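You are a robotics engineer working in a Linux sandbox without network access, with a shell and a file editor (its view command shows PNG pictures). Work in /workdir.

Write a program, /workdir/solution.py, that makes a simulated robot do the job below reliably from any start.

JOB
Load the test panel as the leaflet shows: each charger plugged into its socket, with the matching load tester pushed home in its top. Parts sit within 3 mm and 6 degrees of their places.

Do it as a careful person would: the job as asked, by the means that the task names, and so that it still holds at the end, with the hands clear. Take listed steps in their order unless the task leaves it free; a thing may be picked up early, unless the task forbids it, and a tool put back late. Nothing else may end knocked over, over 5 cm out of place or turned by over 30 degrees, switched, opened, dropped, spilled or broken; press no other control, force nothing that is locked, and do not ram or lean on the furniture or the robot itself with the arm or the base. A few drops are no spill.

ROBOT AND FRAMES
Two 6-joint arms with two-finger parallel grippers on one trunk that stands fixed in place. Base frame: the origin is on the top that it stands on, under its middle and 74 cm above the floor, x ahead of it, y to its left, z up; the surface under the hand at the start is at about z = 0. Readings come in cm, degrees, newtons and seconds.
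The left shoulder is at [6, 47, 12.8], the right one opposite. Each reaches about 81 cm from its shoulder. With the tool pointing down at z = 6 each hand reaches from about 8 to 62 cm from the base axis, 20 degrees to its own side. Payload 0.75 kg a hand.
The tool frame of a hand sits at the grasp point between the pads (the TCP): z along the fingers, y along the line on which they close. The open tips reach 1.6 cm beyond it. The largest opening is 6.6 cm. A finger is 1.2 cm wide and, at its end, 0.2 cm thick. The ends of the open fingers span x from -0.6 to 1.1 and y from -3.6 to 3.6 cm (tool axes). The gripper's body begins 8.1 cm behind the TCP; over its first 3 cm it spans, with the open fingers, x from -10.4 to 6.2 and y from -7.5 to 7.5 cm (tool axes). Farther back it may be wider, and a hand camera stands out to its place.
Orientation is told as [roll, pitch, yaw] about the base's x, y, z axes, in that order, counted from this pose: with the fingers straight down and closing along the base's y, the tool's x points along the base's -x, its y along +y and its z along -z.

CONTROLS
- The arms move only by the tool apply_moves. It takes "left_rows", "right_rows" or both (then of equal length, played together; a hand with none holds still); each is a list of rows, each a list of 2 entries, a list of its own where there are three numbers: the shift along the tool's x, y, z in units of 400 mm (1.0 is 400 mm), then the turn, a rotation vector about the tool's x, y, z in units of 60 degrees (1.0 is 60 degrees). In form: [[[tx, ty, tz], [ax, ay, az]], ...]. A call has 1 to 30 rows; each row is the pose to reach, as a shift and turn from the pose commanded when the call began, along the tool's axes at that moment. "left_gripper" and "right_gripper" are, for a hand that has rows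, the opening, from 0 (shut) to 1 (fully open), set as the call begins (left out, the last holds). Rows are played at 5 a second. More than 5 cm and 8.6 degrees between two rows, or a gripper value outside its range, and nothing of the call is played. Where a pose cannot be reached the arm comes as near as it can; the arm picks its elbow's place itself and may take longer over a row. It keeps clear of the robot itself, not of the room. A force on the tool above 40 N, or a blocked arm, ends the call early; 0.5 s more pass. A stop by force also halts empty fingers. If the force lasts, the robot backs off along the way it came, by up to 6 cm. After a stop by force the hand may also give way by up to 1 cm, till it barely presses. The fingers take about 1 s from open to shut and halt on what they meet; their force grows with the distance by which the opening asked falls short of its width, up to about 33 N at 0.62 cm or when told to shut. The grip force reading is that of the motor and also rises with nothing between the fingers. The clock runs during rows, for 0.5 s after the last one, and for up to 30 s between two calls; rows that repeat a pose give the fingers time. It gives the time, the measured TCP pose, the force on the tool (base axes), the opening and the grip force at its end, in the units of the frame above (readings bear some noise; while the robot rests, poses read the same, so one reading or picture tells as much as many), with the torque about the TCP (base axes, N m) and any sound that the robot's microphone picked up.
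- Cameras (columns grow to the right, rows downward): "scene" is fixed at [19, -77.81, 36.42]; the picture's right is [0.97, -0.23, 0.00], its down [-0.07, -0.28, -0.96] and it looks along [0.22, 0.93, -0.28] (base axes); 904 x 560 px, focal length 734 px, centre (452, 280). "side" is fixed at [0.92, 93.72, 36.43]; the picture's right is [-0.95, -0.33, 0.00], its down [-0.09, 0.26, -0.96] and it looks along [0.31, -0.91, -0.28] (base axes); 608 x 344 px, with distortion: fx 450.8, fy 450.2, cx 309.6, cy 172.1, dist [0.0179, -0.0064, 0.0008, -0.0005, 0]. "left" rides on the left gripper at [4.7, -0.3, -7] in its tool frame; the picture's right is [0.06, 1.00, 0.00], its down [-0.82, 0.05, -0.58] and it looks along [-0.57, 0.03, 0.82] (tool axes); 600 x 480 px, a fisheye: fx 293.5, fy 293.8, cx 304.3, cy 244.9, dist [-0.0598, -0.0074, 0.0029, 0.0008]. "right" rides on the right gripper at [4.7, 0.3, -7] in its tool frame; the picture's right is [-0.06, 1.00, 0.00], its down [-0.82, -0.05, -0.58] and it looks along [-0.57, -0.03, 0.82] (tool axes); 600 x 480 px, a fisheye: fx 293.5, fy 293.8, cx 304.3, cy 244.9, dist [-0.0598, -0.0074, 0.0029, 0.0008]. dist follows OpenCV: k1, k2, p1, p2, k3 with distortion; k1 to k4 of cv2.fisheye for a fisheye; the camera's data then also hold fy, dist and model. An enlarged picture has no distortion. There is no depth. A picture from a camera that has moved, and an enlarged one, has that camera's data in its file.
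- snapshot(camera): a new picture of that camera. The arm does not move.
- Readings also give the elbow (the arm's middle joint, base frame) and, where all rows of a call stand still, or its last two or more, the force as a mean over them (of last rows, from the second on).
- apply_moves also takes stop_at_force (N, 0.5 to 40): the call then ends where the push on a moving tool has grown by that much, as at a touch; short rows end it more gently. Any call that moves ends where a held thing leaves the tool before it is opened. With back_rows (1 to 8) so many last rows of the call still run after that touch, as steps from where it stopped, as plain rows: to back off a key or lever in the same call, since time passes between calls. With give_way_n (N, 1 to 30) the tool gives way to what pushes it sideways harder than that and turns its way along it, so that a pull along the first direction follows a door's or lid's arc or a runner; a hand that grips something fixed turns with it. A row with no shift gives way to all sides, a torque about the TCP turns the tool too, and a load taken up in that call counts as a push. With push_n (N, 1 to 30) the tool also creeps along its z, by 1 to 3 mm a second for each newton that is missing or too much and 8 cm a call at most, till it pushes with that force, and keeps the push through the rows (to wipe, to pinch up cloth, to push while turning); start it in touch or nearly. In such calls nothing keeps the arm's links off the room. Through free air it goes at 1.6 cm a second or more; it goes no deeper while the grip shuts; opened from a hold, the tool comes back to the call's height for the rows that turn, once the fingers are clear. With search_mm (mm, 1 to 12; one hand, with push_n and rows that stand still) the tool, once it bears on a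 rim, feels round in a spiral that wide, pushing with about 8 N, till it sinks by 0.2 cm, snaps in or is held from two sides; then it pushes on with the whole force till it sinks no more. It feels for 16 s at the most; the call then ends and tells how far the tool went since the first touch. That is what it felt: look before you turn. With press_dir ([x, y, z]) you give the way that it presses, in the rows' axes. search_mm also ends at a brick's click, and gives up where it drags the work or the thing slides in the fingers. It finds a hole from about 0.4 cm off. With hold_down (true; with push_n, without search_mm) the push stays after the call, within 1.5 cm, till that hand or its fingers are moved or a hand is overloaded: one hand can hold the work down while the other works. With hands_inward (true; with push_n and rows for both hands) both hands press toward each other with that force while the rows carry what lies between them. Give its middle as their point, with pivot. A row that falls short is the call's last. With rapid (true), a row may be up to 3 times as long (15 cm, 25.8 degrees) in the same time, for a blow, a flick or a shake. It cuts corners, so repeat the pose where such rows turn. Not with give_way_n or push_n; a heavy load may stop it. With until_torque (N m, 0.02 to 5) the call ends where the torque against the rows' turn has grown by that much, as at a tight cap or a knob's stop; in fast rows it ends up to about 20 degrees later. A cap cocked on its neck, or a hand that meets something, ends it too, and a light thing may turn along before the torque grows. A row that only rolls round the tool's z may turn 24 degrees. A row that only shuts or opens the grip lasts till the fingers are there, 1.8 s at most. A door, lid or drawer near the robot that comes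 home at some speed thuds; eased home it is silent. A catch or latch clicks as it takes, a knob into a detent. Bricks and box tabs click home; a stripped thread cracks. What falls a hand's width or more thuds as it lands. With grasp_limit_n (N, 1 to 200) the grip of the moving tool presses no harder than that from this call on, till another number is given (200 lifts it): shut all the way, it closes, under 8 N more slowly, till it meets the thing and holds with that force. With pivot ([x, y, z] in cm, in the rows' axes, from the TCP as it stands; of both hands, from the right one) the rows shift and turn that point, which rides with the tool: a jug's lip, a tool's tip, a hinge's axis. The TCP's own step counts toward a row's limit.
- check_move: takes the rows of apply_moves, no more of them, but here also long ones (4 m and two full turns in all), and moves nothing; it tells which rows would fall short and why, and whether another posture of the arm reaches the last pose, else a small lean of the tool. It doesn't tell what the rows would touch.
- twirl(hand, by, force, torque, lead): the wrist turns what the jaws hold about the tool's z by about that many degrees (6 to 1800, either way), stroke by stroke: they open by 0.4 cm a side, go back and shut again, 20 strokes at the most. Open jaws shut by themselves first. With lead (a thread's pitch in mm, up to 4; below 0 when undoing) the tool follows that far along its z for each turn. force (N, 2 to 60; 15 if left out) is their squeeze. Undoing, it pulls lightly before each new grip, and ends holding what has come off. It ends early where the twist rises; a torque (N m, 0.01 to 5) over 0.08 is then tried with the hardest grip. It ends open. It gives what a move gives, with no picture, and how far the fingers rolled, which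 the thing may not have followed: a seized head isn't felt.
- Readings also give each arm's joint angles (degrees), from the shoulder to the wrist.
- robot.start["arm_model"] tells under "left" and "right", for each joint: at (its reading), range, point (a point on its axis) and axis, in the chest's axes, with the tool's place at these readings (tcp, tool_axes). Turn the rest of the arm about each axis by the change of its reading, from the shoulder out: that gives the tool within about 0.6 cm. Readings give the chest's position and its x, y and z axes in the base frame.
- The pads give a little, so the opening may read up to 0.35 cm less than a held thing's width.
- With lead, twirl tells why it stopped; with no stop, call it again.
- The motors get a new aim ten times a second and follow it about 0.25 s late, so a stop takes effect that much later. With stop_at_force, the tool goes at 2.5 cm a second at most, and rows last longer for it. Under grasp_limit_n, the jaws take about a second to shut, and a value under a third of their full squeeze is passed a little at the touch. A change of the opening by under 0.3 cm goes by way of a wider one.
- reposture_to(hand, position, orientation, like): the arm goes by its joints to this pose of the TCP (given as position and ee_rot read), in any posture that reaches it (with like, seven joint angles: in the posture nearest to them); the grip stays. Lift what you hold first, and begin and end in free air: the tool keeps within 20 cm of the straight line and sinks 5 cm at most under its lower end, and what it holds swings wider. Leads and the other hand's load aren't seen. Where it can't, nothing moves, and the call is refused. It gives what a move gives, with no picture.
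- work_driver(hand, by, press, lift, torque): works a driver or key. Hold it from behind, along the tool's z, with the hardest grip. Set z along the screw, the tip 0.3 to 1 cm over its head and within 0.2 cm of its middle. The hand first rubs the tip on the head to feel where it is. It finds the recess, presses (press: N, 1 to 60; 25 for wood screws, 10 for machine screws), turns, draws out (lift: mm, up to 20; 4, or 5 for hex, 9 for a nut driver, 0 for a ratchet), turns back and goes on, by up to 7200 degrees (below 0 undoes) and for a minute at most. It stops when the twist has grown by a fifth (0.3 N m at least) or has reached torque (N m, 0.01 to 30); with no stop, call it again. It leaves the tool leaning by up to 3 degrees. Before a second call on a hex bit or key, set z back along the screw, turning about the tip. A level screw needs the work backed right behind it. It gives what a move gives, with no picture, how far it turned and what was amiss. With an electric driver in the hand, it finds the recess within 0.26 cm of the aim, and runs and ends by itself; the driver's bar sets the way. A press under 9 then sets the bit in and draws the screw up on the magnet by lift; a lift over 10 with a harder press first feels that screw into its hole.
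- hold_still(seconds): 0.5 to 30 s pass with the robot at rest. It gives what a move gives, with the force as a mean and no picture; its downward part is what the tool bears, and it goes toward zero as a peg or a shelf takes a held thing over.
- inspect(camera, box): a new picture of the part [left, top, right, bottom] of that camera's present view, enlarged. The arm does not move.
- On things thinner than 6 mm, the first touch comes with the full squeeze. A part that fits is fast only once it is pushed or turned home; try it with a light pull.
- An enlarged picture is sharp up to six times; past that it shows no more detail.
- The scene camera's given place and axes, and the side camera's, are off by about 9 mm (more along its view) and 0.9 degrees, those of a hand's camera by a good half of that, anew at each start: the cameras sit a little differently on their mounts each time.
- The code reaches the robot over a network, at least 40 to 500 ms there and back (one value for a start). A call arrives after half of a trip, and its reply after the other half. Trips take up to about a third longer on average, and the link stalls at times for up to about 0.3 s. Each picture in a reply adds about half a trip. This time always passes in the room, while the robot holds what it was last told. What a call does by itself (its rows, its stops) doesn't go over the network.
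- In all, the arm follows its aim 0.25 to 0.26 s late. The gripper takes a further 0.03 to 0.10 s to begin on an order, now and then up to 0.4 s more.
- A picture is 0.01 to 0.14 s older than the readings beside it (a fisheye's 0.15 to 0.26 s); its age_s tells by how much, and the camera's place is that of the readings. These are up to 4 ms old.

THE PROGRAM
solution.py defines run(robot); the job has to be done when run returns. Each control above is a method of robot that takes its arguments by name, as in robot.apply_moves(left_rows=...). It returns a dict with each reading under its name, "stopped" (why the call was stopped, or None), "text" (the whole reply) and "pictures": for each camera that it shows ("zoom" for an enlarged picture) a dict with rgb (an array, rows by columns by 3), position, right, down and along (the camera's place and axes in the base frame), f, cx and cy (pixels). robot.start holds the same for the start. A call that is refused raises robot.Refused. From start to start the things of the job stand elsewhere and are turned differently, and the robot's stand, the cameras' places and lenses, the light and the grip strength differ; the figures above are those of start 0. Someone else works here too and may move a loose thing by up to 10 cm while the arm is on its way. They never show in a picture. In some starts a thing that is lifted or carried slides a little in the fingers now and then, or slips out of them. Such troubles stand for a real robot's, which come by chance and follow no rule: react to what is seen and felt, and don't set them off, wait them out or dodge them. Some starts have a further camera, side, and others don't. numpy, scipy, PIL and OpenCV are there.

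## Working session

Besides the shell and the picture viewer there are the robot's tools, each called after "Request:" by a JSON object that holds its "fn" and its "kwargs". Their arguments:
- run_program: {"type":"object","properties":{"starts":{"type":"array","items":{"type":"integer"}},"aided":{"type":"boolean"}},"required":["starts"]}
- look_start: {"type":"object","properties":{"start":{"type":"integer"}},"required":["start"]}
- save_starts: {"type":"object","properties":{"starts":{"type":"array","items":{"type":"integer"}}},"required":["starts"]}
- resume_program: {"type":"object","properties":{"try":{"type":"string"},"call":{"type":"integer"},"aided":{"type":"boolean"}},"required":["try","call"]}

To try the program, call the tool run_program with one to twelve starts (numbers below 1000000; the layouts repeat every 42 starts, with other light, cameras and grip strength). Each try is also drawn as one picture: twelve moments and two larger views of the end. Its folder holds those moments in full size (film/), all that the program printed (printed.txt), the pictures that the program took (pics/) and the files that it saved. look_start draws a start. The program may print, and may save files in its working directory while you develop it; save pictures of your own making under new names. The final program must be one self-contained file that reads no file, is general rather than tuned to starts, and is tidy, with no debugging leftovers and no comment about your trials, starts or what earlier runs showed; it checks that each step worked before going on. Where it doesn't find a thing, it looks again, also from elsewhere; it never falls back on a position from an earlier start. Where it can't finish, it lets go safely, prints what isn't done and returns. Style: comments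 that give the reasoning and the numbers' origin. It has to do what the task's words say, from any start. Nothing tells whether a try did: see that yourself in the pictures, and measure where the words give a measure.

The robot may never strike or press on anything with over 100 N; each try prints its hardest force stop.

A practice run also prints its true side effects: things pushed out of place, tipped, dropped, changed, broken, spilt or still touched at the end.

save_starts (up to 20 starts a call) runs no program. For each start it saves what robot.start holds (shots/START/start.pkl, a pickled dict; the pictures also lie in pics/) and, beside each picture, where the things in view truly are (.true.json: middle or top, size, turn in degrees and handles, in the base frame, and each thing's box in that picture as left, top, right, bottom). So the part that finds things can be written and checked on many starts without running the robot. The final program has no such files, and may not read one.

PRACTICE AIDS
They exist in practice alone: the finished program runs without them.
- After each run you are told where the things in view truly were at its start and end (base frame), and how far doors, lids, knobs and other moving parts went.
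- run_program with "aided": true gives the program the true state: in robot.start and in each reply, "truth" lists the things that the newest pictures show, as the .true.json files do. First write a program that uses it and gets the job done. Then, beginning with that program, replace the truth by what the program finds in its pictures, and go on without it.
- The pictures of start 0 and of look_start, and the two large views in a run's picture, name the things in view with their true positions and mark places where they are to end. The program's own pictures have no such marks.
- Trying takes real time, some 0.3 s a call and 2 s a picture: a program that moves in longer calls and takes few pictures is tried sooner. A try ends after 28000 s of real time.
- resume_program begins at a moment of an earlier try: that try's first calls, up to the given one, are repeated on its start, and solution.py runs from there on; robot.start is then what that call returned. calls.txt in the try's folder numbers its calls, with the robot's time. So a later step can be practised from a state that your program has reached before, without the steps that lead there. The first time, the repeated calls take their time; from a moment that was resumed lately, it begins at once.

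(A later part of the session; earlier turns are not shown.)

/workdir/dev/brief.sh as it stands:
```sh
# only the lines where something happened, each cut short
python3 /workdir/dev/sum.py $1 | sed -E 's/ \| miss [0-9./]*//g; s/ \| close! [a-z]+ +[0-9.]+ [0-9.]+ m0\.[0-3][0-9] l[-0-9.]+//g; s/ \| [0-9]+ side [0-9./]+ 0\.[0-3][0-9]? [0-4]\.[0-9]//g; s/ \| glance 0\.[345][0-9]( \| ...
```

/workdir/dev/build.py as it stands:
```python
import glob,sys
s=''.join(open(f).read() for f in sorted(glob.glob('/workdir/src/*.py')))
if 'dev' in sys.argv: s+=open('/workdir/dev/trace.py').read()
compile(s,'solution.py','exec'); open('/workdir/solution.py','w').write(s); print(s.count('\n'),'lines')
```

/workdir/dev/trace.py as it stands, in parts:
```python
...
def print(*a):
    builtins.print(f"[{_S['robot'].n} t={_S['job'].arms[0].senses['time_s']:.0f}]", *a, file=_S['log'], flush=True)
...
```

View /workdir/runs/035_start224/pics/070_zoom.png

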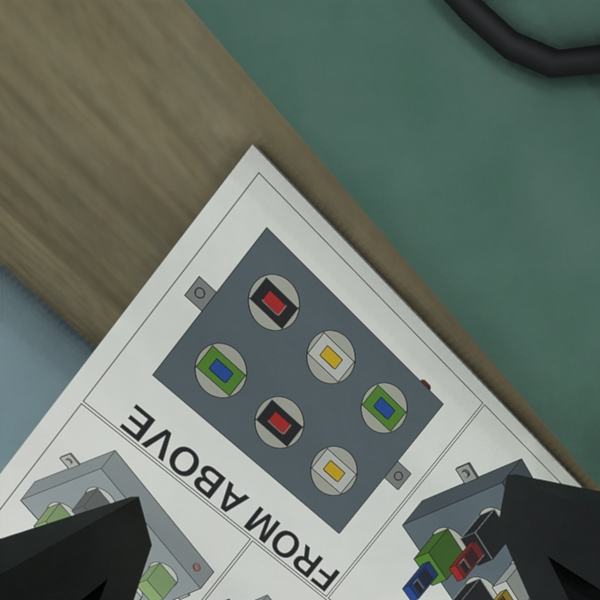

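```bash
cd /workdir; python3 - <<'E'
import cv2,glob,numpy as np
fs=sorted(glob.glob('runs/002_start1/pics/*zoom.png')+glob.glob('runs/005_start1/pics/*zoom.png'))[:12]; print(fs)
ims=[cv2.resize(cv2.imread(f),(300,240)) for f in fs]
while len(ims)%4: ims.append(ims[0]*0)
cv2.imwrite('tmp/m.png',np.vstack([np.hstack(ims[i:i+4]) for i in range(0,len(ims),4)]))
E
```

```text
[]Traceback (most recent call last):
  File "<stdin>", line 5, in <module>
    return _nx.concatenate(arrs, 0, dtype=dtype, casting=casting)
           ~~~~~~~~~~~~~~~^^^^^^^^^^^^^^^^^^^^^^^^^^^^^^^^^^^^^^^
ValueError: need at least one array to concatenate
```

View /workdir/tmp/m.png

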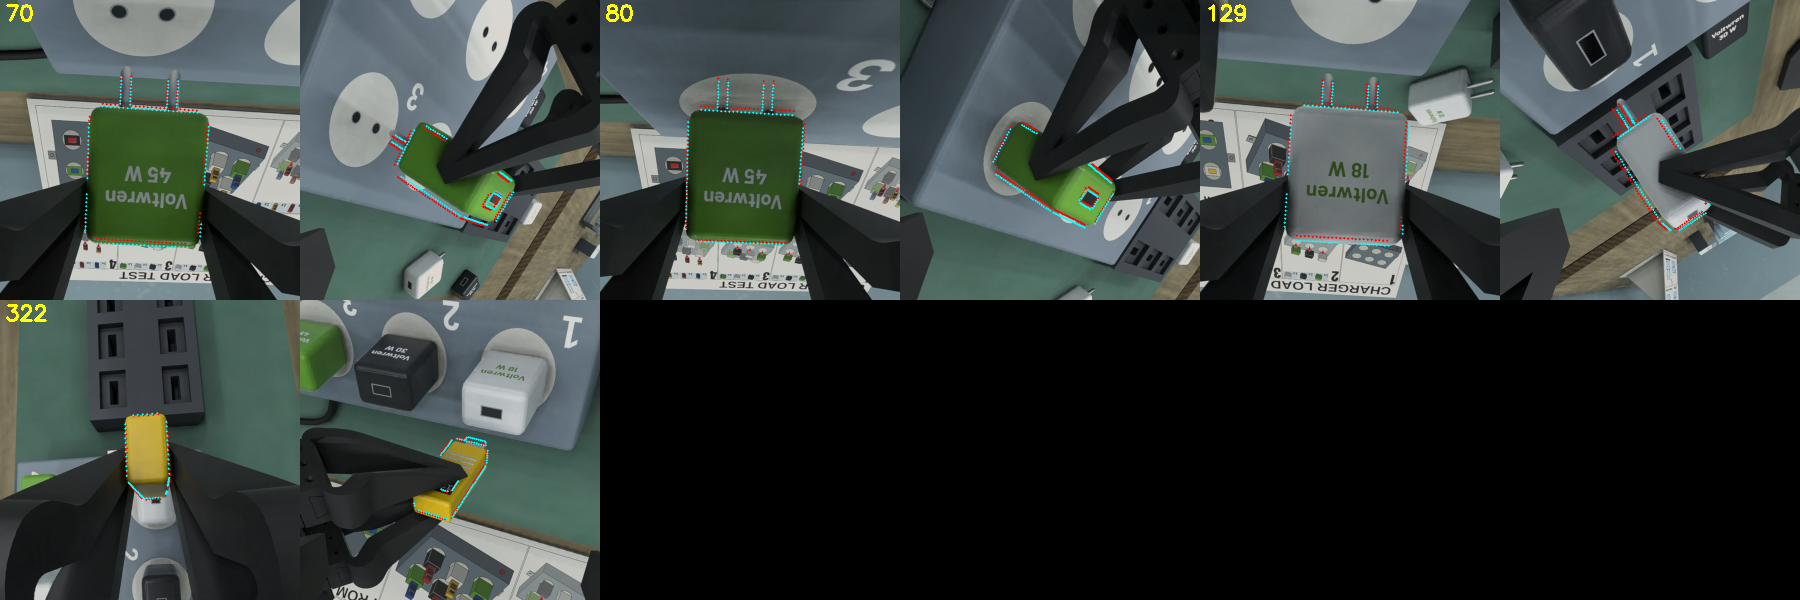

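```bash
cd /workdir; cat dev/at.py | head -20; python3 dev/at.py 035_start224 75 "
B=job.bench.leaflet@LeafletModel.BOARD
u,v=np.meshgrid(np.linspace(21,-21,1260),np.linspace(30.3,0,909))
pts=apply(B,np.stack([v,u,0*u+0.5],-1).reshape(-1,3)).reshape(909,1260,3)
best=np.zeros((909,1260)); out=np.zeros((909,1260,3))
for p in job.scout.pictures:
    c,s=lay_on(p,pts); w=s*np.maximum(unit(p.eye-pts)@B[:3,2],0)/norm(p.eye-pts)**2
    out[w>best]=c[w>best]; best=np.maximum(best,w)
cv2.imwrite('/workdir/tmp/leaf.png',np.clip(out,0,255).astype(np.uint8)[...,::-1])
" | tail -3
```

```text
# at.py RUN CALL "code": replay a tape with its own code up to a call, then run code in its namespace
import sys,glob,numpy as np
sys.path.insert(0,'/workdir/dev')
from harness import Tape
name,upto=sys.argv[1],int(sys.argv[2])
class Done(BaseException): pass
class T(Tape):
    def __getattr__(s,n):
        call=Tape.__getattr__(s,n)
        def c(**kw):
            if s.n==upto: raise Done()
            return call(**kw)
        return c
m=dict(__name__='old'); exec(open(glob.glob(f'/workdir/runs/{name}*')[0]+'/solution.py').read(),m)
m['_S']['log']=open('/dev/null','w'); robot=m['_S']['robot']=T(None,name,out=None); job=m['job']=m['_S']['job']=m['Job'](robot)
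try: job.work()
except Done: pass
m['_S']['log']=sys.stdout; m['robot']=robot; m['print']=print
exec(sys.argv[3],m)
```

View /workdir/tmp/leaf.png

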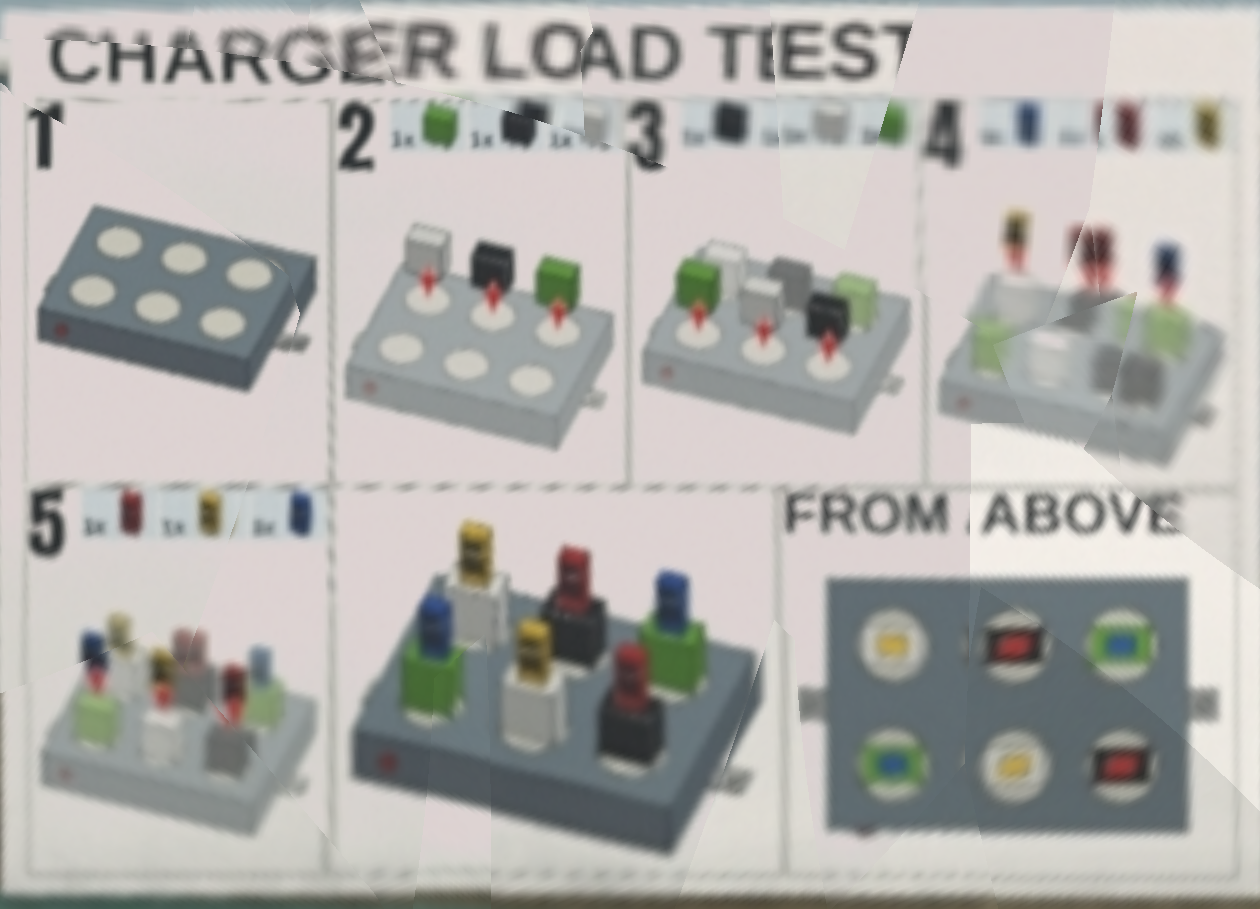

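```bash
cd /workdir; python3 dev/build.py dev; rm -f runs/02[0-9]_*/tape.pkl runs/01*/tape.pkl
```

```text
2343 lines
```

Request:
{"fn": "run_program", "kwargs": {"starts": [256,257,262,264]}}

```text
start 256: the program ran to its end; ended at 992 s after 442 calls; force stops 0; side effects: none; picture: runs/036_start256/film.png
truly, at the start (base frame, cm): white fast charger middle [44.0, 34.8, 1.4], turned -162.0 degrees; yellow load tester middle [35.6, -25.8, 3.8], turned -90.0 degrees; black fast charger middle [31.2, 49.6, 1.4], turned -58.0 degrees; red load tester middle [35.6, -15.2, 3.8], turned -90.0 degrees; green fast charger middle [42.9, 10.6, 1.4], turned -11.0 degrees; blue load tester middle [35.6, -20.5, 3.8], turned -90.0 degrees; green fast charger middle [42.1, 49.3, 1.4], turned 2.0 degrees; blue load tester middle [28.4, -20.5, 3.8], turned -90.0 degrees; white fast charger middle [5.9, 25.8, 1.4], turned -163.0 degrees; yellow load tester middle [28.4, -25.8, 3.8], turned -90.0 degrees; black fast charger middle [45.7, 19.9, 1.4], turned 59.0 degrees; red load tester middle [28.4, -15.2, 3.8], turned -90.0 degrees; leaflet middle [59.6, 12.4, 13.3], turned -90.0 degrees
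truly, at the end (base frame, cm): white fast charger middle [32.5, 14.0, 6.6], turned 90.0 degrees; yellow load tester middle [32.5, 14.1, 12.2], turned -91.0 degrees; black fast charger middle [32.5, 6.0, 6.6], turned 90.0 degrees; red load tester middle [32.5, 5.9, 12.2], turned -91.0 degrees; green fast charger middle [23.5, 14.0, 6.6], turned 90.0 degrees; blue load tester middle [32.5, -2.1, 12.2], turned 90.0 degrees; green fast charger middle [32.5, -2.0, 6.6], turned 90.0 degrees; blue load tester middle [23.5, 14.1, 12.2], turned -90.0 degrees; white fast charger middle [23.5, 6.0, 6.6], turned 90.0 degrees; yellow load tester middle [23.5, 5.9, 12.2], turned -91.0 degrees; black fast charger middle [23.5, -2.0, 6.6], turned 90.0 degrees; red load tester middle [23.5, -2.0, 12.2], turned -91.0 degrees

start 257: the program ran to its end; ended at 1058 s after 442 calls; force stops 0; side effects: none; picture: runs/036_start257/film.png
truly, at the start (base frame, cm): white fast charger middle [15.2, 26.6, 1.4], turned -99.0 degrees; yellow load tester middle [35.6, -25.8, 3.8], turned -90.0 degrees; black fast charger middle [44.3, 10.5, 1.4], turned 114.0 degrees; red load tester middle [35.6, -15.2, 3.8], turned -90.0 degrees; green fast charger middle [44.0, 30.7, 1.4], turned 107.0 degrees; blue load tester middle [35.6, -20.5, 3.8], turned -90.0 degrees; green fast charger middle [26.7, 49.9, 1.4], turned -92.0 degrees; blue load tester middle [28.4, -20.5, 3.8], turned -90.0 degrees; white fast charger middle [7.9, 28.4, 1.4], turned -177.0 degrees; yellow load tester middle [28.4, -25.8, 3.8], turned -90.0 degrees; black fast charger middle [39.9, 47.5, 1.4], turned -161.0 degrees; red load tester middle [28.4, -15.2, 3.8], turned -90.0 degrees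; leaflet middle [60.9, 2.8, 13.3], turned -90.0 degrees
truly, at the end (base frame, cm): white fast charger middle [32.5, 14.0, 6.6], turned 90.0 degrees; yellow load tester middle [32.5, 14.1, 12.2], turned -91.0 degrees; black fast charger middle [23.5, -2.0, 6.6], turned 90.0 degrees; red load tester middle [23.5, -2.1, 12.2], turned 89.0 degrees; green fast charger middle [32.5, -2.0, 6.6], turned -90.0 degrees; blue load tester middle [32.6, -2.0, 12.2], turned -91.0 degrees; green fast charger middle [23.5, 14.0, 6.6], turned 90.0 degrees; blue load tester middle [23.5, 14.1, 12.2], turned -90.0 degrees; white fast charger middle [23.5, 6.0, 6.6], turned 90.0 degrees; yellow load tester middle [23.5, 6.0, 12.2], turned -91.0 degrees; black fast charger middle [32.5, 6.0, 6.6], turned 90.0 degrees; red load tester middle [32.5, 6.1, 12.2], turned 90.0 degrees

start 262: the program ran to its end; ended at 996 s after 459 calls; force stops 0; side effects: none; picture: runs/036_start262/film.png
truly, at the start (base frame, cm): white fast charger middle [40.7, 8.0, 1.4], turned 101.0 degrees; yellow load tester middle [30.6, -40.8, 3.8], turned -90.0 degrees; black fast charger middle [12.3, 17.0, 1.4], turned -56.0 degrees; red load tester middle [30.6, -30.2, 3.8], turned -90.0 degrees; green fast charger middle [34.9, 4.4, 1.4], turned 35.0 degrees; blue load tester middle [30.6, -35.5, 3.8], turned -90.0 degrees; green fast charger middle [41.0, -9.0, 1.4], turned -6.0 degrees; blue load tester middle [23.4, -35.5, 3.8], turned -90.0 degrees; white fast charger middle [37.2, 18.1, 1.4], turned -27.0 degrees; yellow load tester middle [23.4, -40.8, 3.8], turned -90.0 degrees; black fast charger middle [36.5, 37.0, 1.4], turned -136.0 degrees; red load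 tester middle [23.4, -30.2, 3.8], turned -90.0 degrees
truly, at the end (base frame, cm): white fast charger middle [27.5, -1.0, 6.6], turned 90.0 degrees; yellow load tester middle [27.5, -1.0, 12.2], turned 90.0 degrees; black fast charger middle [18.5, -17.0, 6.6], turned 90.0 degrees; red load tester middle [27.5, -9.0, 12.2], turned -90.0 degrees; green fast charger middle [18.5, -1.0, 6.6], turned 90.0 degrees; blue load tester middle [27.5, -17.0, 12.2], turned 91.0 degrees; green fast charger middle [27.5, -17.0, 6.6], turned 90.0 degrees; blue load tester middle [18.5, -1.0, 12.2], turned 90.0 degrees; white fast charger middle [18.5, -9.0, 6.6], turned 90.0 degrees; yellow load tester middle [18.6, -9.0, 12.2], turned 90.0 degrees; black fast charger middle [27.5, -9.0, 6.6], turned 90.0 degrees; red load tester middle [18.6, -16.9, 12.2], turned 90.0 degrees

start 264: the program ran to its end; ended at 1286 s after 533 calls; force stops 0; side effects: none; picture: runs/036_start264/film.png
truly, at the start (base frame, cm): white fast charger middle [45.5, 40.4, 1.4], turned -96.0 degrees; yellow load tester middle [35.6, -30.8, 3.8], turned -90.0 degrees; black fast charger middle [42.5, 13.1, 1.4], turned 1.0 degrees; red load tester middle [35.6, -20.2, 3.8], turned -90.0 degrees; green fast charger middle [17.3, 28.9, 1.4], turned -12.0 degrees; blue load tester middle [35.6, -25.5, 3.8], turned -90.0 degrees; green fast charger middle [41.8, 1.2, 1.4], turned 32.0 degrees; blue load tester middle [28.4, -25.5, 3.8], turned -90.0 degrees; white fast charger middle [42.9, 23.2, 1.4], turned -160.0 degrees; yellow load tester middle [28.4, -30.8, 3.8], turned -90.0 degrees; black fast charger middle [10.7, 8.2, 1.4], turned 151.0 degrees; red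 load tester middle [28.4, -20.2, 3.8], turned -90.0 degrees; leaflet middle [59.0, 9.7, 13.3], turned -87.0 degrees
truly, at the end (base frame, cm): white fast charger middle [32.5, 9.0, 6.6], turned 90.0 degrees; yellow load tester middle [32.5, 8.9, 12.2], turned 91.0 degrees; black fast charger middle [23.5, -7.0, 6.6], turned 90.0 degrees; red load tester middle [23.5, -7.0, 12.2], turned 90.0 degrees; green fast charger middle [32.5, -7.0, 6.6], turned 90.0 degrees; blue load tester middle [23.6, 8.9, 12.2], turned -90.0 degrees; green fast charger middle [23.5, 9.0, 6.6], turned 90.0 degrees; blue load tester middle [32.5, -7.0, 12.2], turned -90.0 degrees; white fast charger middle [23.5, 1.0, 6.6], turned 90.0 degrees; yellow load tester middle [23.5, 1.1, 12.2], turned 90.0 degrees; black fast charger middle [32.5, 1.1, 6.6], turned 90.0 degrees; red load tester middle [32.5, 1.2, 12.3], turned 90.0 degrees
```

```bash
cd /workdir; sh dev/brief.sh 036 300 60
```

```text
== 036_start256
409 red t R seat c0.7 w2.2 0>0t | 4:S -0.01 4s | 442 The panel is loaded. | 442 cpu 138 panel [27.47  5.64 -0.36]
== 036_start257
414 red t R seat c0.7 w2.2 0>0t | 4:S -0.01 4s | 442 The panel is loaded. | 442 cpu 181 panel [27.61  5.79 -0.4 ]
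== 036_start262
82 bla c L seat c4.8 w4.4 54>36t | 2nd | 108 stop: row 1 (row 1: the arm can't take that pose from this posture; short by 0.0 cm and 3.0 degrees)
431 red t R seat c0.8 w2.2 0>0t | 4:S -0.03 4s | 459 The panel is loaded. | 459 cpu 182 panel [23.18 -9.19  0.03]
== 036_start264
169 whi c L seat c2.2 w4.4 72>18t | 4:no 0.27 4s | plain:no -0.08 6s | 196 !white charger is not home yet | thumb:S -0.04 5s
239 bla c R seat c2.5 w4.4 72>18t | the held thing left the tool| 250 !right arm was stopped: stopped in row 1 (right hand): the held thing left the tool
505 red t R seat c0.6 w2.2 0>0t | 4:S -0.01 4s | 533 The panel is loaded. | 533 cpu 219 panel [27.86  0.71 -0.05]
```

```bash
cd /workdir; ls runs/036_start257/pics/*.png | tail -12; python3 - <<'E'
import cv2,glob,numpy as np
fs=sorted(glob.glob('runs/036_start257/pics/*zoom.png'))[-6:]
cv2.imwrite('tmp/m.png',np.vstack([np.hstack([cv2.resize(cv2.imread(f),(420,420)) for f in fs[i:i+3]]) for i in (0,3)]))
E
```

```text
runs/036_start257/pics/460_zoom.png
runs/036_start257/pics/462_zoom.png
runs/036_start257/pics/465_zoom.png
runs/036_start257/pics/474_zoom.png
runs/036_start257/pics/475_right.png
runs/036_start257/pics/482_zoom.png
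runs/036_start257/pics/485_zoom.png
runs/036_start257/pics/486_zoom.png
runs/036_start257/pics/487_zoom.png
runs/036_start257/pics/488_zoom.png
runs/036_start257/pics/489_zoom.png
runs/036_start257/pics/490_zoom.png
```

View /workdir/tmp/m.png

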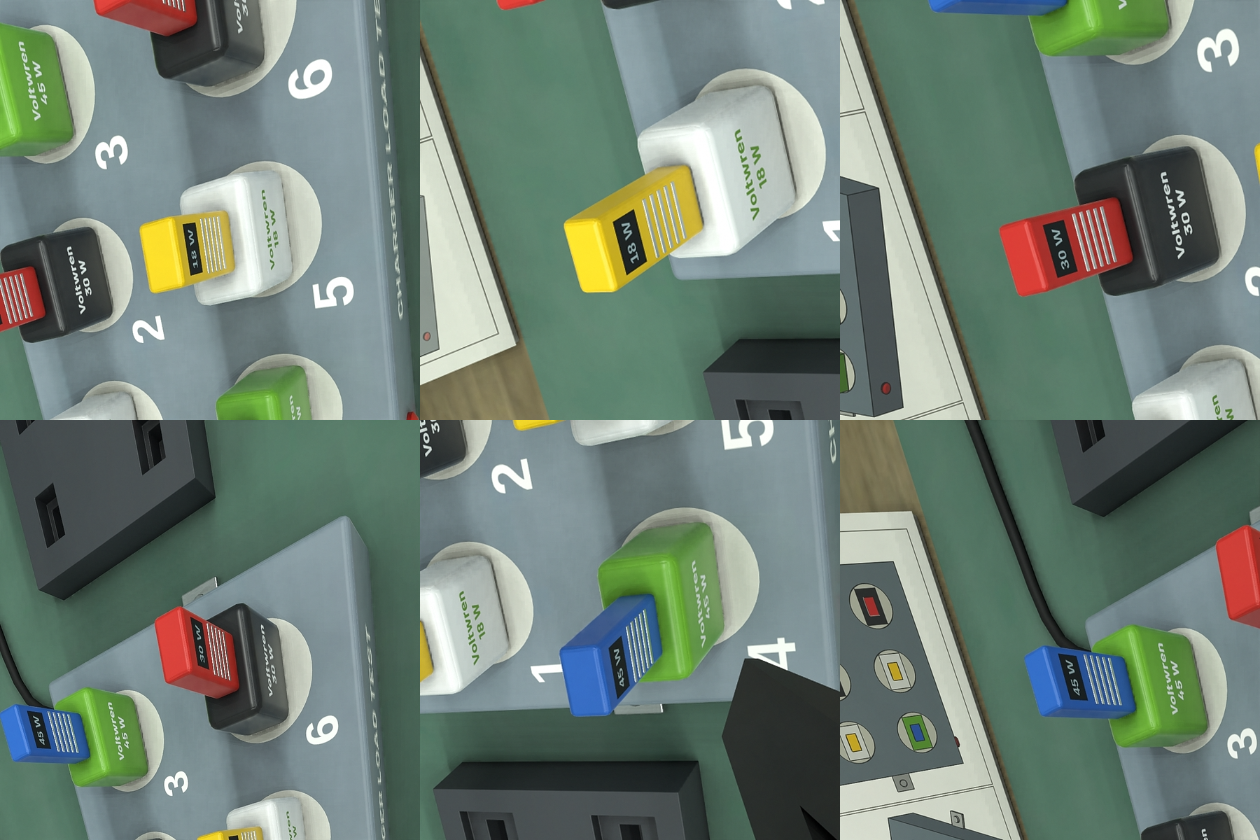

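Request:
{"fn": "run_program", "kwargs": {"starts": [265,272,274,276]}}

```text
start 265: the program ran to its end; ended at 1162 s after 460 calls; force stops 0; side effects: none; picture: runs/037_start265/film.png
truly, at the start (base frame, cm): white fast charger middle [7.1, 16.5, 1.4], turned -109.0 degrees; yellow load tester middle [35.6, -25.8, 3.8], turned -90.0 degrees; black fast charger middle [41.7, 19.8, 1.4], turned 135.0 degrees; red load tester middle [35.6, -15.2, 3.8], turned -90.0 degrees; green fast charger middle [43.4, 38.8, 1.4], turned 93.0 degrees; blue load tester middle [35.6, -20.5, 3.8], turned -90.0 degrees; green fast charger middle [47.3, 31.0, 1.4], turned 165.0 degrees; blue load tester middle [28.4, -20.5, 3.8], turned -90.0 degrees; white fast charger middle [44.5, 1.3, 1.4], turned 56.0 degrees; yellow load tester middle [28.4, -25.8, 3.8], turned -90.0 degrees; black fast charger middle [46.3, 46.2, 1.4], turned -110.0 degrees; red load tester middle [28.4, -15.2, 3.8], turned -90.0 degrees; leaflet middle [62.4, -0.7, 13.3], turned -91.0 degrees
truly, at the end (base frame, cm): white fast charger middle [32.5, 14.0, 6.6], turned 90.0 degrees; yellow load tester middle [32.5, 14.1, 12.2], turned -90.0 degrees; black fast charger middle [32.5, 6.0, 6.6], turned 90.0 degrees; red load tester middle [32.5, 6.1, 12.2], turned -90.0 degrees; green fast charger middle [23.5, 14.0, 6.6], turned 90.0 degrees; blue load tester middle [32.5, -2.0, 12.2], turned -90.0 degrees; green fast charger middle [32.5, -2.0, 6.6], turned 90.0 degrees; blue load tester middle [23.5, 14.1, 12.2], turned -90.0 degrees; white fast charger middle [23.5, 6.0, 6.6], turned 90.0 degrees; yellow load tester middle [23.5, 6.0, 12.2], turned -90.0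 degrees; black fast charger middle [23.5, -2.0, 6.6], turned 90.0 degrees; red load tester middle [23.5, -2.0, 12.2], turned 90.0 degrees

start 272: the program ran to its end; ended at 948 s after 458 calls; force stops 0; side effects: none; picture: runs/037_start272/film.png
truly, at the start (base frame, cm): white fast charger middle [49.1, 3.0, 1.4], turned -79.0 degrees; yellow load tester middle [40.6, -35.8, 3.8], turned -90.0 degrees; black fast charger middle [47.7, 16.1, 1.4], turned 144.0 degrees; red load tester middle [40.6, -25.2, 3.8], turned -90.0 degrees; green fast charger middle [56.8, 27.7, 1.4], turned 11.0 degrees; blue load tester middle [40.6, -30.5, 3.8], turned -90.0 degrees; green fast charger middle [21.3, 18.6, 2.2], turned 7.0 degrees; blue load tester middle [33.4, -30.5, 3.8], turned -90.0 degrees; white fast charger middle [18.4, 35.5, 1.4], turned 125.0 degrees; yellow load tester middle [33.4, -35.8, 3.8], turned -90.0 degrees; black fast charger middle [37.8, 38.8, 1.4], turned -3.0 degrees; red load tester middle [33.4, -25.2, 3.8], turned -90.0 degrees; leaflet middle [66.2, -3.9, 13.3], turned -93.0 degrees
truly, at the end (base frame, cm): white fast charger middle [28.5, -4.0, 6.6], turned 90.0 degrees; yellow load tester middle [37.6, 4.1, 12.2], turned -90.0 degrees; black fast charger middle [37.5, -4.0, 6.6], turned 90.0 degrees; red load tester middle [28.5, -11.9, 12.2], turned -90.0 degrees; green fast charger middle [28.5, 4.0, 6.6], turned 90.0 degrees; blue load tester middle [37.5, -11.9, 12.2], turned 90.0 degrees; green fast charger middle [37.5, -12.0, 6.6], turned 90.0 degrees; blue load tester middle [28.5, 4.1, 12.2], turned 90.0 degrees; white fast charger middle [37.5, 4.0, 6.6], turned 90.0 degrees; yellow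 load tester middle [28.5, -3.9, 12.2], turned 90.0 degrees; black fast charger middle [28.5, -12.0, 6.6], turned 90.0 degrees; red load tester middle [37.6, -3.9, 12.2], turned 90.0 degrees

start 274: the program ran to its end; ended at 978 s after 486 calls; force stops 0; side effects: none; picture: runs/037_start274/film.png
truly, at the start (base frame, cm): white fast charger middle [42.3, -0.8, 1.4], turned 142.0 degrees; yellow load tester middle [35.6, -40.8, 3.8], turned -90.0 degrees; black fast charger middle [46.0, 18.4, 1.4], turned 9.0 degrees; red load tester middle [35.6, -30.2, 3.8], turned -90.0 degrees; green fast charger middle [12.7, 30.1, 1.4], turned 178.0 degrees; blue load tester middle [35.6, -35.5, 3.8], turned -90.0 degrees; green fast charger middle [10.0, 16.1, 1.4], turned -139.0 degrees; blue load tester middle [28.4, -35.5, 3.8], turned -90.0 degrees; white fast charger middle [20.3, 31.3, 1.4], turned 179.0 degrees; yellow load tester middle [28.4, -40.8, 3.8], turned -90.0 degrees; black fast charger middle [39.4, 31.5, 1.4], turned 82.0 degrees; red load tester middle [28.4, -30.2, 3.8], turned -90.0 degrees; leaflet middle [59.7, -9.4, 13.3], turned -86.0 degrees
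truly, at the end (base frame, cm): white fast charger middle [32.5, -1.0, 6.6], turned 90.0 degrees; yellow load tester middle [32.5, -1.0, 12.2], turned 89.0 degrees; black fast charger middle [23.5, -17.0, 6.6], turned 90.0 degrees; red load tester middle [32.5, -9.0, 12.2], turned 90.0 degrees; green fast charger middle [32.5, -17.0, 6.6], turned 90.0 degrees; blue load tester middle [32.5, -16.9, 12.2], turned 90.0 degrees; green fast charger middle [23.5, -1.0, 6.6], turned -90.0 degrees; blue load tester middle [23.5, -1.0, 12.2], turned 90.0 degrees; white fast charger middle [23.5, -9.0, 6.6], turned 90.0 degrees; yellow load tester middle [23.6, -9.0, 12.2], turned 90.0 degrees; black fast charger middle [32.5, -9.0, 6.6], turned 90.0 degrees; red load tester middle [23.5, -17.0, 12.2], turned 90.0 degrees

start 276: the program ran to its end; ended at 1098 s after 497 calls; force stops 0; side effects: none; picture: runs/037_start276/film.png
truly, at the start (base frame, cm): white fast charger middle [45.0, 10.9, 1.4], turned 70.0 degrees; yellow load tester middle [35.6, -35.8, 3.8], turned -90.0 degrees; black fast charger middle [9.5, 9.7, 1.4], turned 85.0 degrees; red load tester middle [35.6, -25.2, 3.8], turned -90.0 degrees; green fast charger middle [43.8, -4.0, 1.4], turned -170.0 degrees; blue load tester middle [35.6, -30.5, 3.8], turned -90.0 degrees; green fast charger middle [26.1, 41.3, 1.4], turned -11.0 degrees; blue load tester middle [28.4, -30.5, 3.8], turned -90.0 degrees; white fast charger middle [43.8, 20.5, 1.4], turned -142.0 degrees; yellow load tester middle [28.4, -35.8, 3.8], turned -90.0 degrees; black fast charger middle [44.6, 33.2, 1.4], turned 119.0 degrees; red load tester middle [28.4, -25.2, 3.8], turned -90.0 degrees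; leaflet middle [61.3, 2.9, 13.3], turned -92.0 degrees
truly, at the end (base frame, cm): white fast charger middle [23.5, -4.0, 6.6], turned 90.0 degrees; yellow load tester middle [32.5, 4.1, 12.2], turned 89.0 degrees; black fast charger middle [23.5, -12.0, 6.6], turned 90.0 degrees; red load tester middle [32.5, -3.9, 12.2], turned -90.0 degrees; green fast charger middle [23.5, 4.0, 6.6], turned -90.0 degrees; blue load tester middle [32.5, -11.9, 12.2], turned 90.0 degrees; green fast charger middle [32.5, -12.0, 6.6], turned 90.0 degrees; blue load tester middle [23.5, 4.0, 12.2], turned -90.0 degrees; white fast charger middle [32.5, 4.0, 6.6], turned 90.0 degrees; yellow load tester middle [23.5, -4.0, 12.2], turned 90.0 degrees; black fast charger middle [32.5, -4.0, 6.6], turned 90.0 degrees; red load tester middle [23.5, -12.0, 12.2], turned 90.0 degrees
```

```bash
cd /workdir; sh dev/brief.sh 037 300 60
```

```text
== 037_start265
82 bla c L seat c3.8 w4.4 54>36t | 4:no 0.4 4s | plain:no 0.22 6s | 108 !black charger is not home yet | thumb:S -0.07 5s
125 whi c L seat c3.7 w4.4 54>36t | 4:no -0.92 18s | 146 side 0.14/0.72 1.47 49.1 | 147 !white charger has slid too far in the fingers
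162 whi c L seat c1.9 w4.4 78>12t | 4:no 0.22 4s | plain:no -0.05 8s | 188 !white charger is not home yet | thumb:no 0.28 5s | thumb:S -0.02 5s
432 red t R seat c0.8 w2.2 0>0t | 4:S 0.01 4s | 460 The panel is loaded. | 460 cpu 146 panel [28.14  5.79 -0.04]
== 037_start272
59 gre c L seat c2.5 w2.8 54>36t | 4:no 0.42 8s | 82 side 0.54/0.59 0.12 6.6 | plain:no 0.2 7s | 86 !green charger is not home yet | thumb:S -0.06 4s
229 whi c R seat c2.2 w4.4 72>18t | 2nd
427 red t R seat c0.6 w2.2 0>0t | 4:S -0.06 4s | 458 The panel is loaded. | 458 cpu 156 panel [33.19 -4.1   0.13]
== 037_start274
152 whi c L seat c2.1 w4.4 78>12t | 2nd
227 whi c L rest c1.7 w4.4 6>6t | glance 0.04 NONE | 230 !white charger is no longer where it was | 234 !white charger is not where it was
458 red t R seat c0.7 w2.2 0>0t | 4:S -0.07 4s | 486 The panel is loaded. | 486 cpu 152 panel [28.15 -8.98 -0.03]
== 037_start276
59 gre c L rest c1.8 w4.4 0>0t | glance 0.00 NONE | 62 !green charger is no longer where it was | 66 !green charger is not where it was
319 gre c L seat c7.3 w4.4 49>42t | 336 side 0.35/0.62 0.08 5.0 | 4:S -0.34 4s
468 red t R seat c0.7 w2.2 0>0t | 4:S 0.01 4s | 497 The panel is loaded. | 497 cpu 199 panel [27.22 -3.67  0.16]
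```

```bash
cd /workdir; awk '$1>=125 && $1<=200' runs/037_start265/log.txt | cut -c1-230 | head -50
```

```text
(no output)
```

```bash
cd /workdir; grep -h "PUSH" runs/03[5-7]_*/log.txt | awk '{print $3,$4,$5}' | sort | uniq -c
```

```text
     72 PUSH 16 4
     73 PUSH 26 4
      9 PUSH 30 plain
      7 PUSH 30 thumb
```

```bash
cd /workdir; grep -n "PUSH\|load \|slide miss\|plan" runs/037_start265/log.txt | sed -n 1,24p | cut -c1-240; echo; grep -h "PUSH 26" runs/03[5-7]_*/log.txt | grep " no " | cut -c1-200
```

```text
6:[70 t=217]  load sup 0.71/0.71 n 127 [-0.07  0.03 -0.13] [-0.1 -0.1  0. ]  
7:[75 t=229]  PUSH 26 4 SNAP from [-0.03 -0.12  2.17] [ 0.1  0.2 -0.2] to [ 0.12  0.04 -0.11] [ 0.2 -2.1  0. ] 6s
13:[97 t=288]  load sup 0.48/0.51 n 108 [-0.13  0.   -0.19] [-0.4  1.4 -0.5] SIDE from 92 
14:[103 t=300]  PUSH 26 4 no from [0.04 0.03 2.05] [0.3 0.4 0.2] to [ 0.34 -0.02  0.4 ] [-0.3 -1.8  0.2] 4s
15:[104 t=300]  load sup 0.53/0.53 n 108 [0.22 0.04 0.05] [-0.1 -0.2  0.2]  
16:[106 t=307]  PUSH 30 plain no from [ 0.54 -0.06  0.49] [-0.3 -1.6 -0. ] to [0.23 0.01 0.22] [-0.1 -1.6  0.1] 6s
19:[118 t=336]  PUSH 30 thumb SNAP from [0.05 1.29 1.  ] [ 0.3 -0.1  0.1] to [ 0.03  1.32 -0.07] [-1.5 -1.3  0.3] 5s
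25:[136 t=381]  load sup 0.69/0.81 n 104 [ 0.03  0.02 -0.19] [-0.1 -0.1  0.1]  
26:[141 t=405]  PUSH 26 4 no from [0.25 0.09 2.21] [ 0.  -0.5  0.3] to [ 2.37  0.06 -0.92] [-2.3 -7.7  0.3] 18s
27:[146 t=423]  load sup 0.14/0.72 n 132 [ 1.47  0.03 -0.39] [  0.3 -49.1   0.3] SIDE from 141 
29:[150 t=431]  load sup 0.73/0.73 n 132 [ 0.01 -0.   -0.  ] [0.1 0.2 0.1]  
30:[152 t=440]  load sup 0.58/0.58 n 132 [-0.02 -0.   -0.  ] [0.1 0.  0. ]  
35:[174 t=493]  load sup 0.54/0.54 n 160 [-0.19  0.03  0.01] [-0.   0.1 -0. ]  
36:[179 t=502]  PUSH 26 4 no from [ 0.01 -0.03  2.13] [-0.3  0.1  0.2] to [ 0.18 -0.03  0.22] [-0.7 -1.1  0.2] 4s
37:[184 t=522]  load sup 0.42/0.57 n 160 [ 0.01  0.02 -0.33] [ 0.2 -3.2  0.5] SIDE from 179 
38:[186 t=530]  PUSH 30 plain no from [ 0.02 -0.04  0.56] [-0.3  2.2 -0.2] to [ 0.02  0.05 -0.05] [-0.4  1.3 -0.1] 8s
41:[198 t=560]  PUSH 30 thumb no from [-0.11 -1.49  0.96] [ 0.   0.  -0.4] to [-0.33 -1.55  0.28] [-0.3  0.2 -0.3] 5s
42:[205 t=574]  PUSH 30 thumb SNAP from [0.03 1.34 1.02] [0.3 0.1 0.4] to [-0.1   1.6  -0.02] [0.6 0.2 0.4] 5s
48:[224 t=621]  load sup 0.64/0.64 n 137 [-0.12  0.01 -0.13] [ 0.2 -0.2 -0.2]  
49:[229 t=632]  PUSH 26 4 SNAP from [-0.04  0.06  2.11] [0.1 0.1 0.2] to [ 0.19 -0.   -0.17] [-0.5 -1.2 -0.1] 5s
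55:[248 t=681]  load sup 0.61/0.61 n 163 [ 0.18  0.01 -0.01] [-0.2 -0.4 -0.5]  
60:[274 t=752]  load sup 0.44/0.61 n 115 [ 0.19  0.03 -0.09] [-0.1  3.8  0. ] SIDE from 269 
61:[279 t=765]  PUSH 26 4 SNAP from [ 0.01 -0.01  2.13] [ 0.   0.1 -0.1] to [-0.04 -0.04 -0.73] [-0.7 -0.8  0.1] 6s
67:[298 t=807]  load sup 0.72/0.72 n 125 [-0.06  0.02  0.04] [ 0.1 -0.1 -0.1]  

[159 t=403]  PUSH 26 4 no from [0.1  0.05 2.2 ] [ 0.1 -0.1  0.4] to [ 0.02 -0.3   0.21] [-1.9 -0.3  0.2] 5s
[202 t=508]  PUSH 26 4 no from [-0.14 -0.16  2.08] [-0.3  0.  -0.3] to [ 0.18 -0.29  0.27] [-3.8  0.9 -0.3] 10s
[100 t=243]  PUSH 26 4 no from [-0.11  0.03  2.15] [-0.1  0.1 -0.3] to [-0.13  0.06  0.17] [-0.3 -0.9 -0. ] 4s
[191 t=515]  PUSH 26 4 no from [0.02 0.09 2.14] [-0.2  0.1  0.1] to [-0.03 -0.05  0.27] [-0.9 -0.4  0.4] 4s
[103 t=300]  PUSH 26 4 no from [0.04 0.03 2.05] [0.3 0.4 0.2] to [ 0.34 -0.02  0.4 ] [-0.3 -1.8  0.2] 4s
[141 t=405]  PUSH 26 4 no from [0.25 0.09 2.21] [ 0.  -0.5  0.3] to [ 2.37  0.06 -0.92] [-2.3 -7.7  0.3] 18s
[179 t=502]  PUSH 26 4 no from [ 0.01 -0.03  2.13] [-0.3  0.1  0.2] to [ 0.18 -0.03  0.22] [-0.7 -1.1  0.2] 4s
[77 t=194]  PUSH 26 4 no from [0.   0.11 1.89] [0.1 0.1 0.4] to [ 0.1  -0.16  0.42] [-4.1  1.3 -0.8] 8s
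[246 t=559]  PUSH 26 4 no from [-0.05 -0.02  2.09] [ 0.3  0.1 -0.2] to [-0.01  0.13  0.21] [ 1.1 -0.6 -0.1] 3s
[170 t=372]  PUSH 26 4 no from [0.05 0.   2.2 ] [ 0.2 -0.1  0.2] to [ 0.01 -0.01  0.22] [-0.4 -0.6 -0. ] 3s
```

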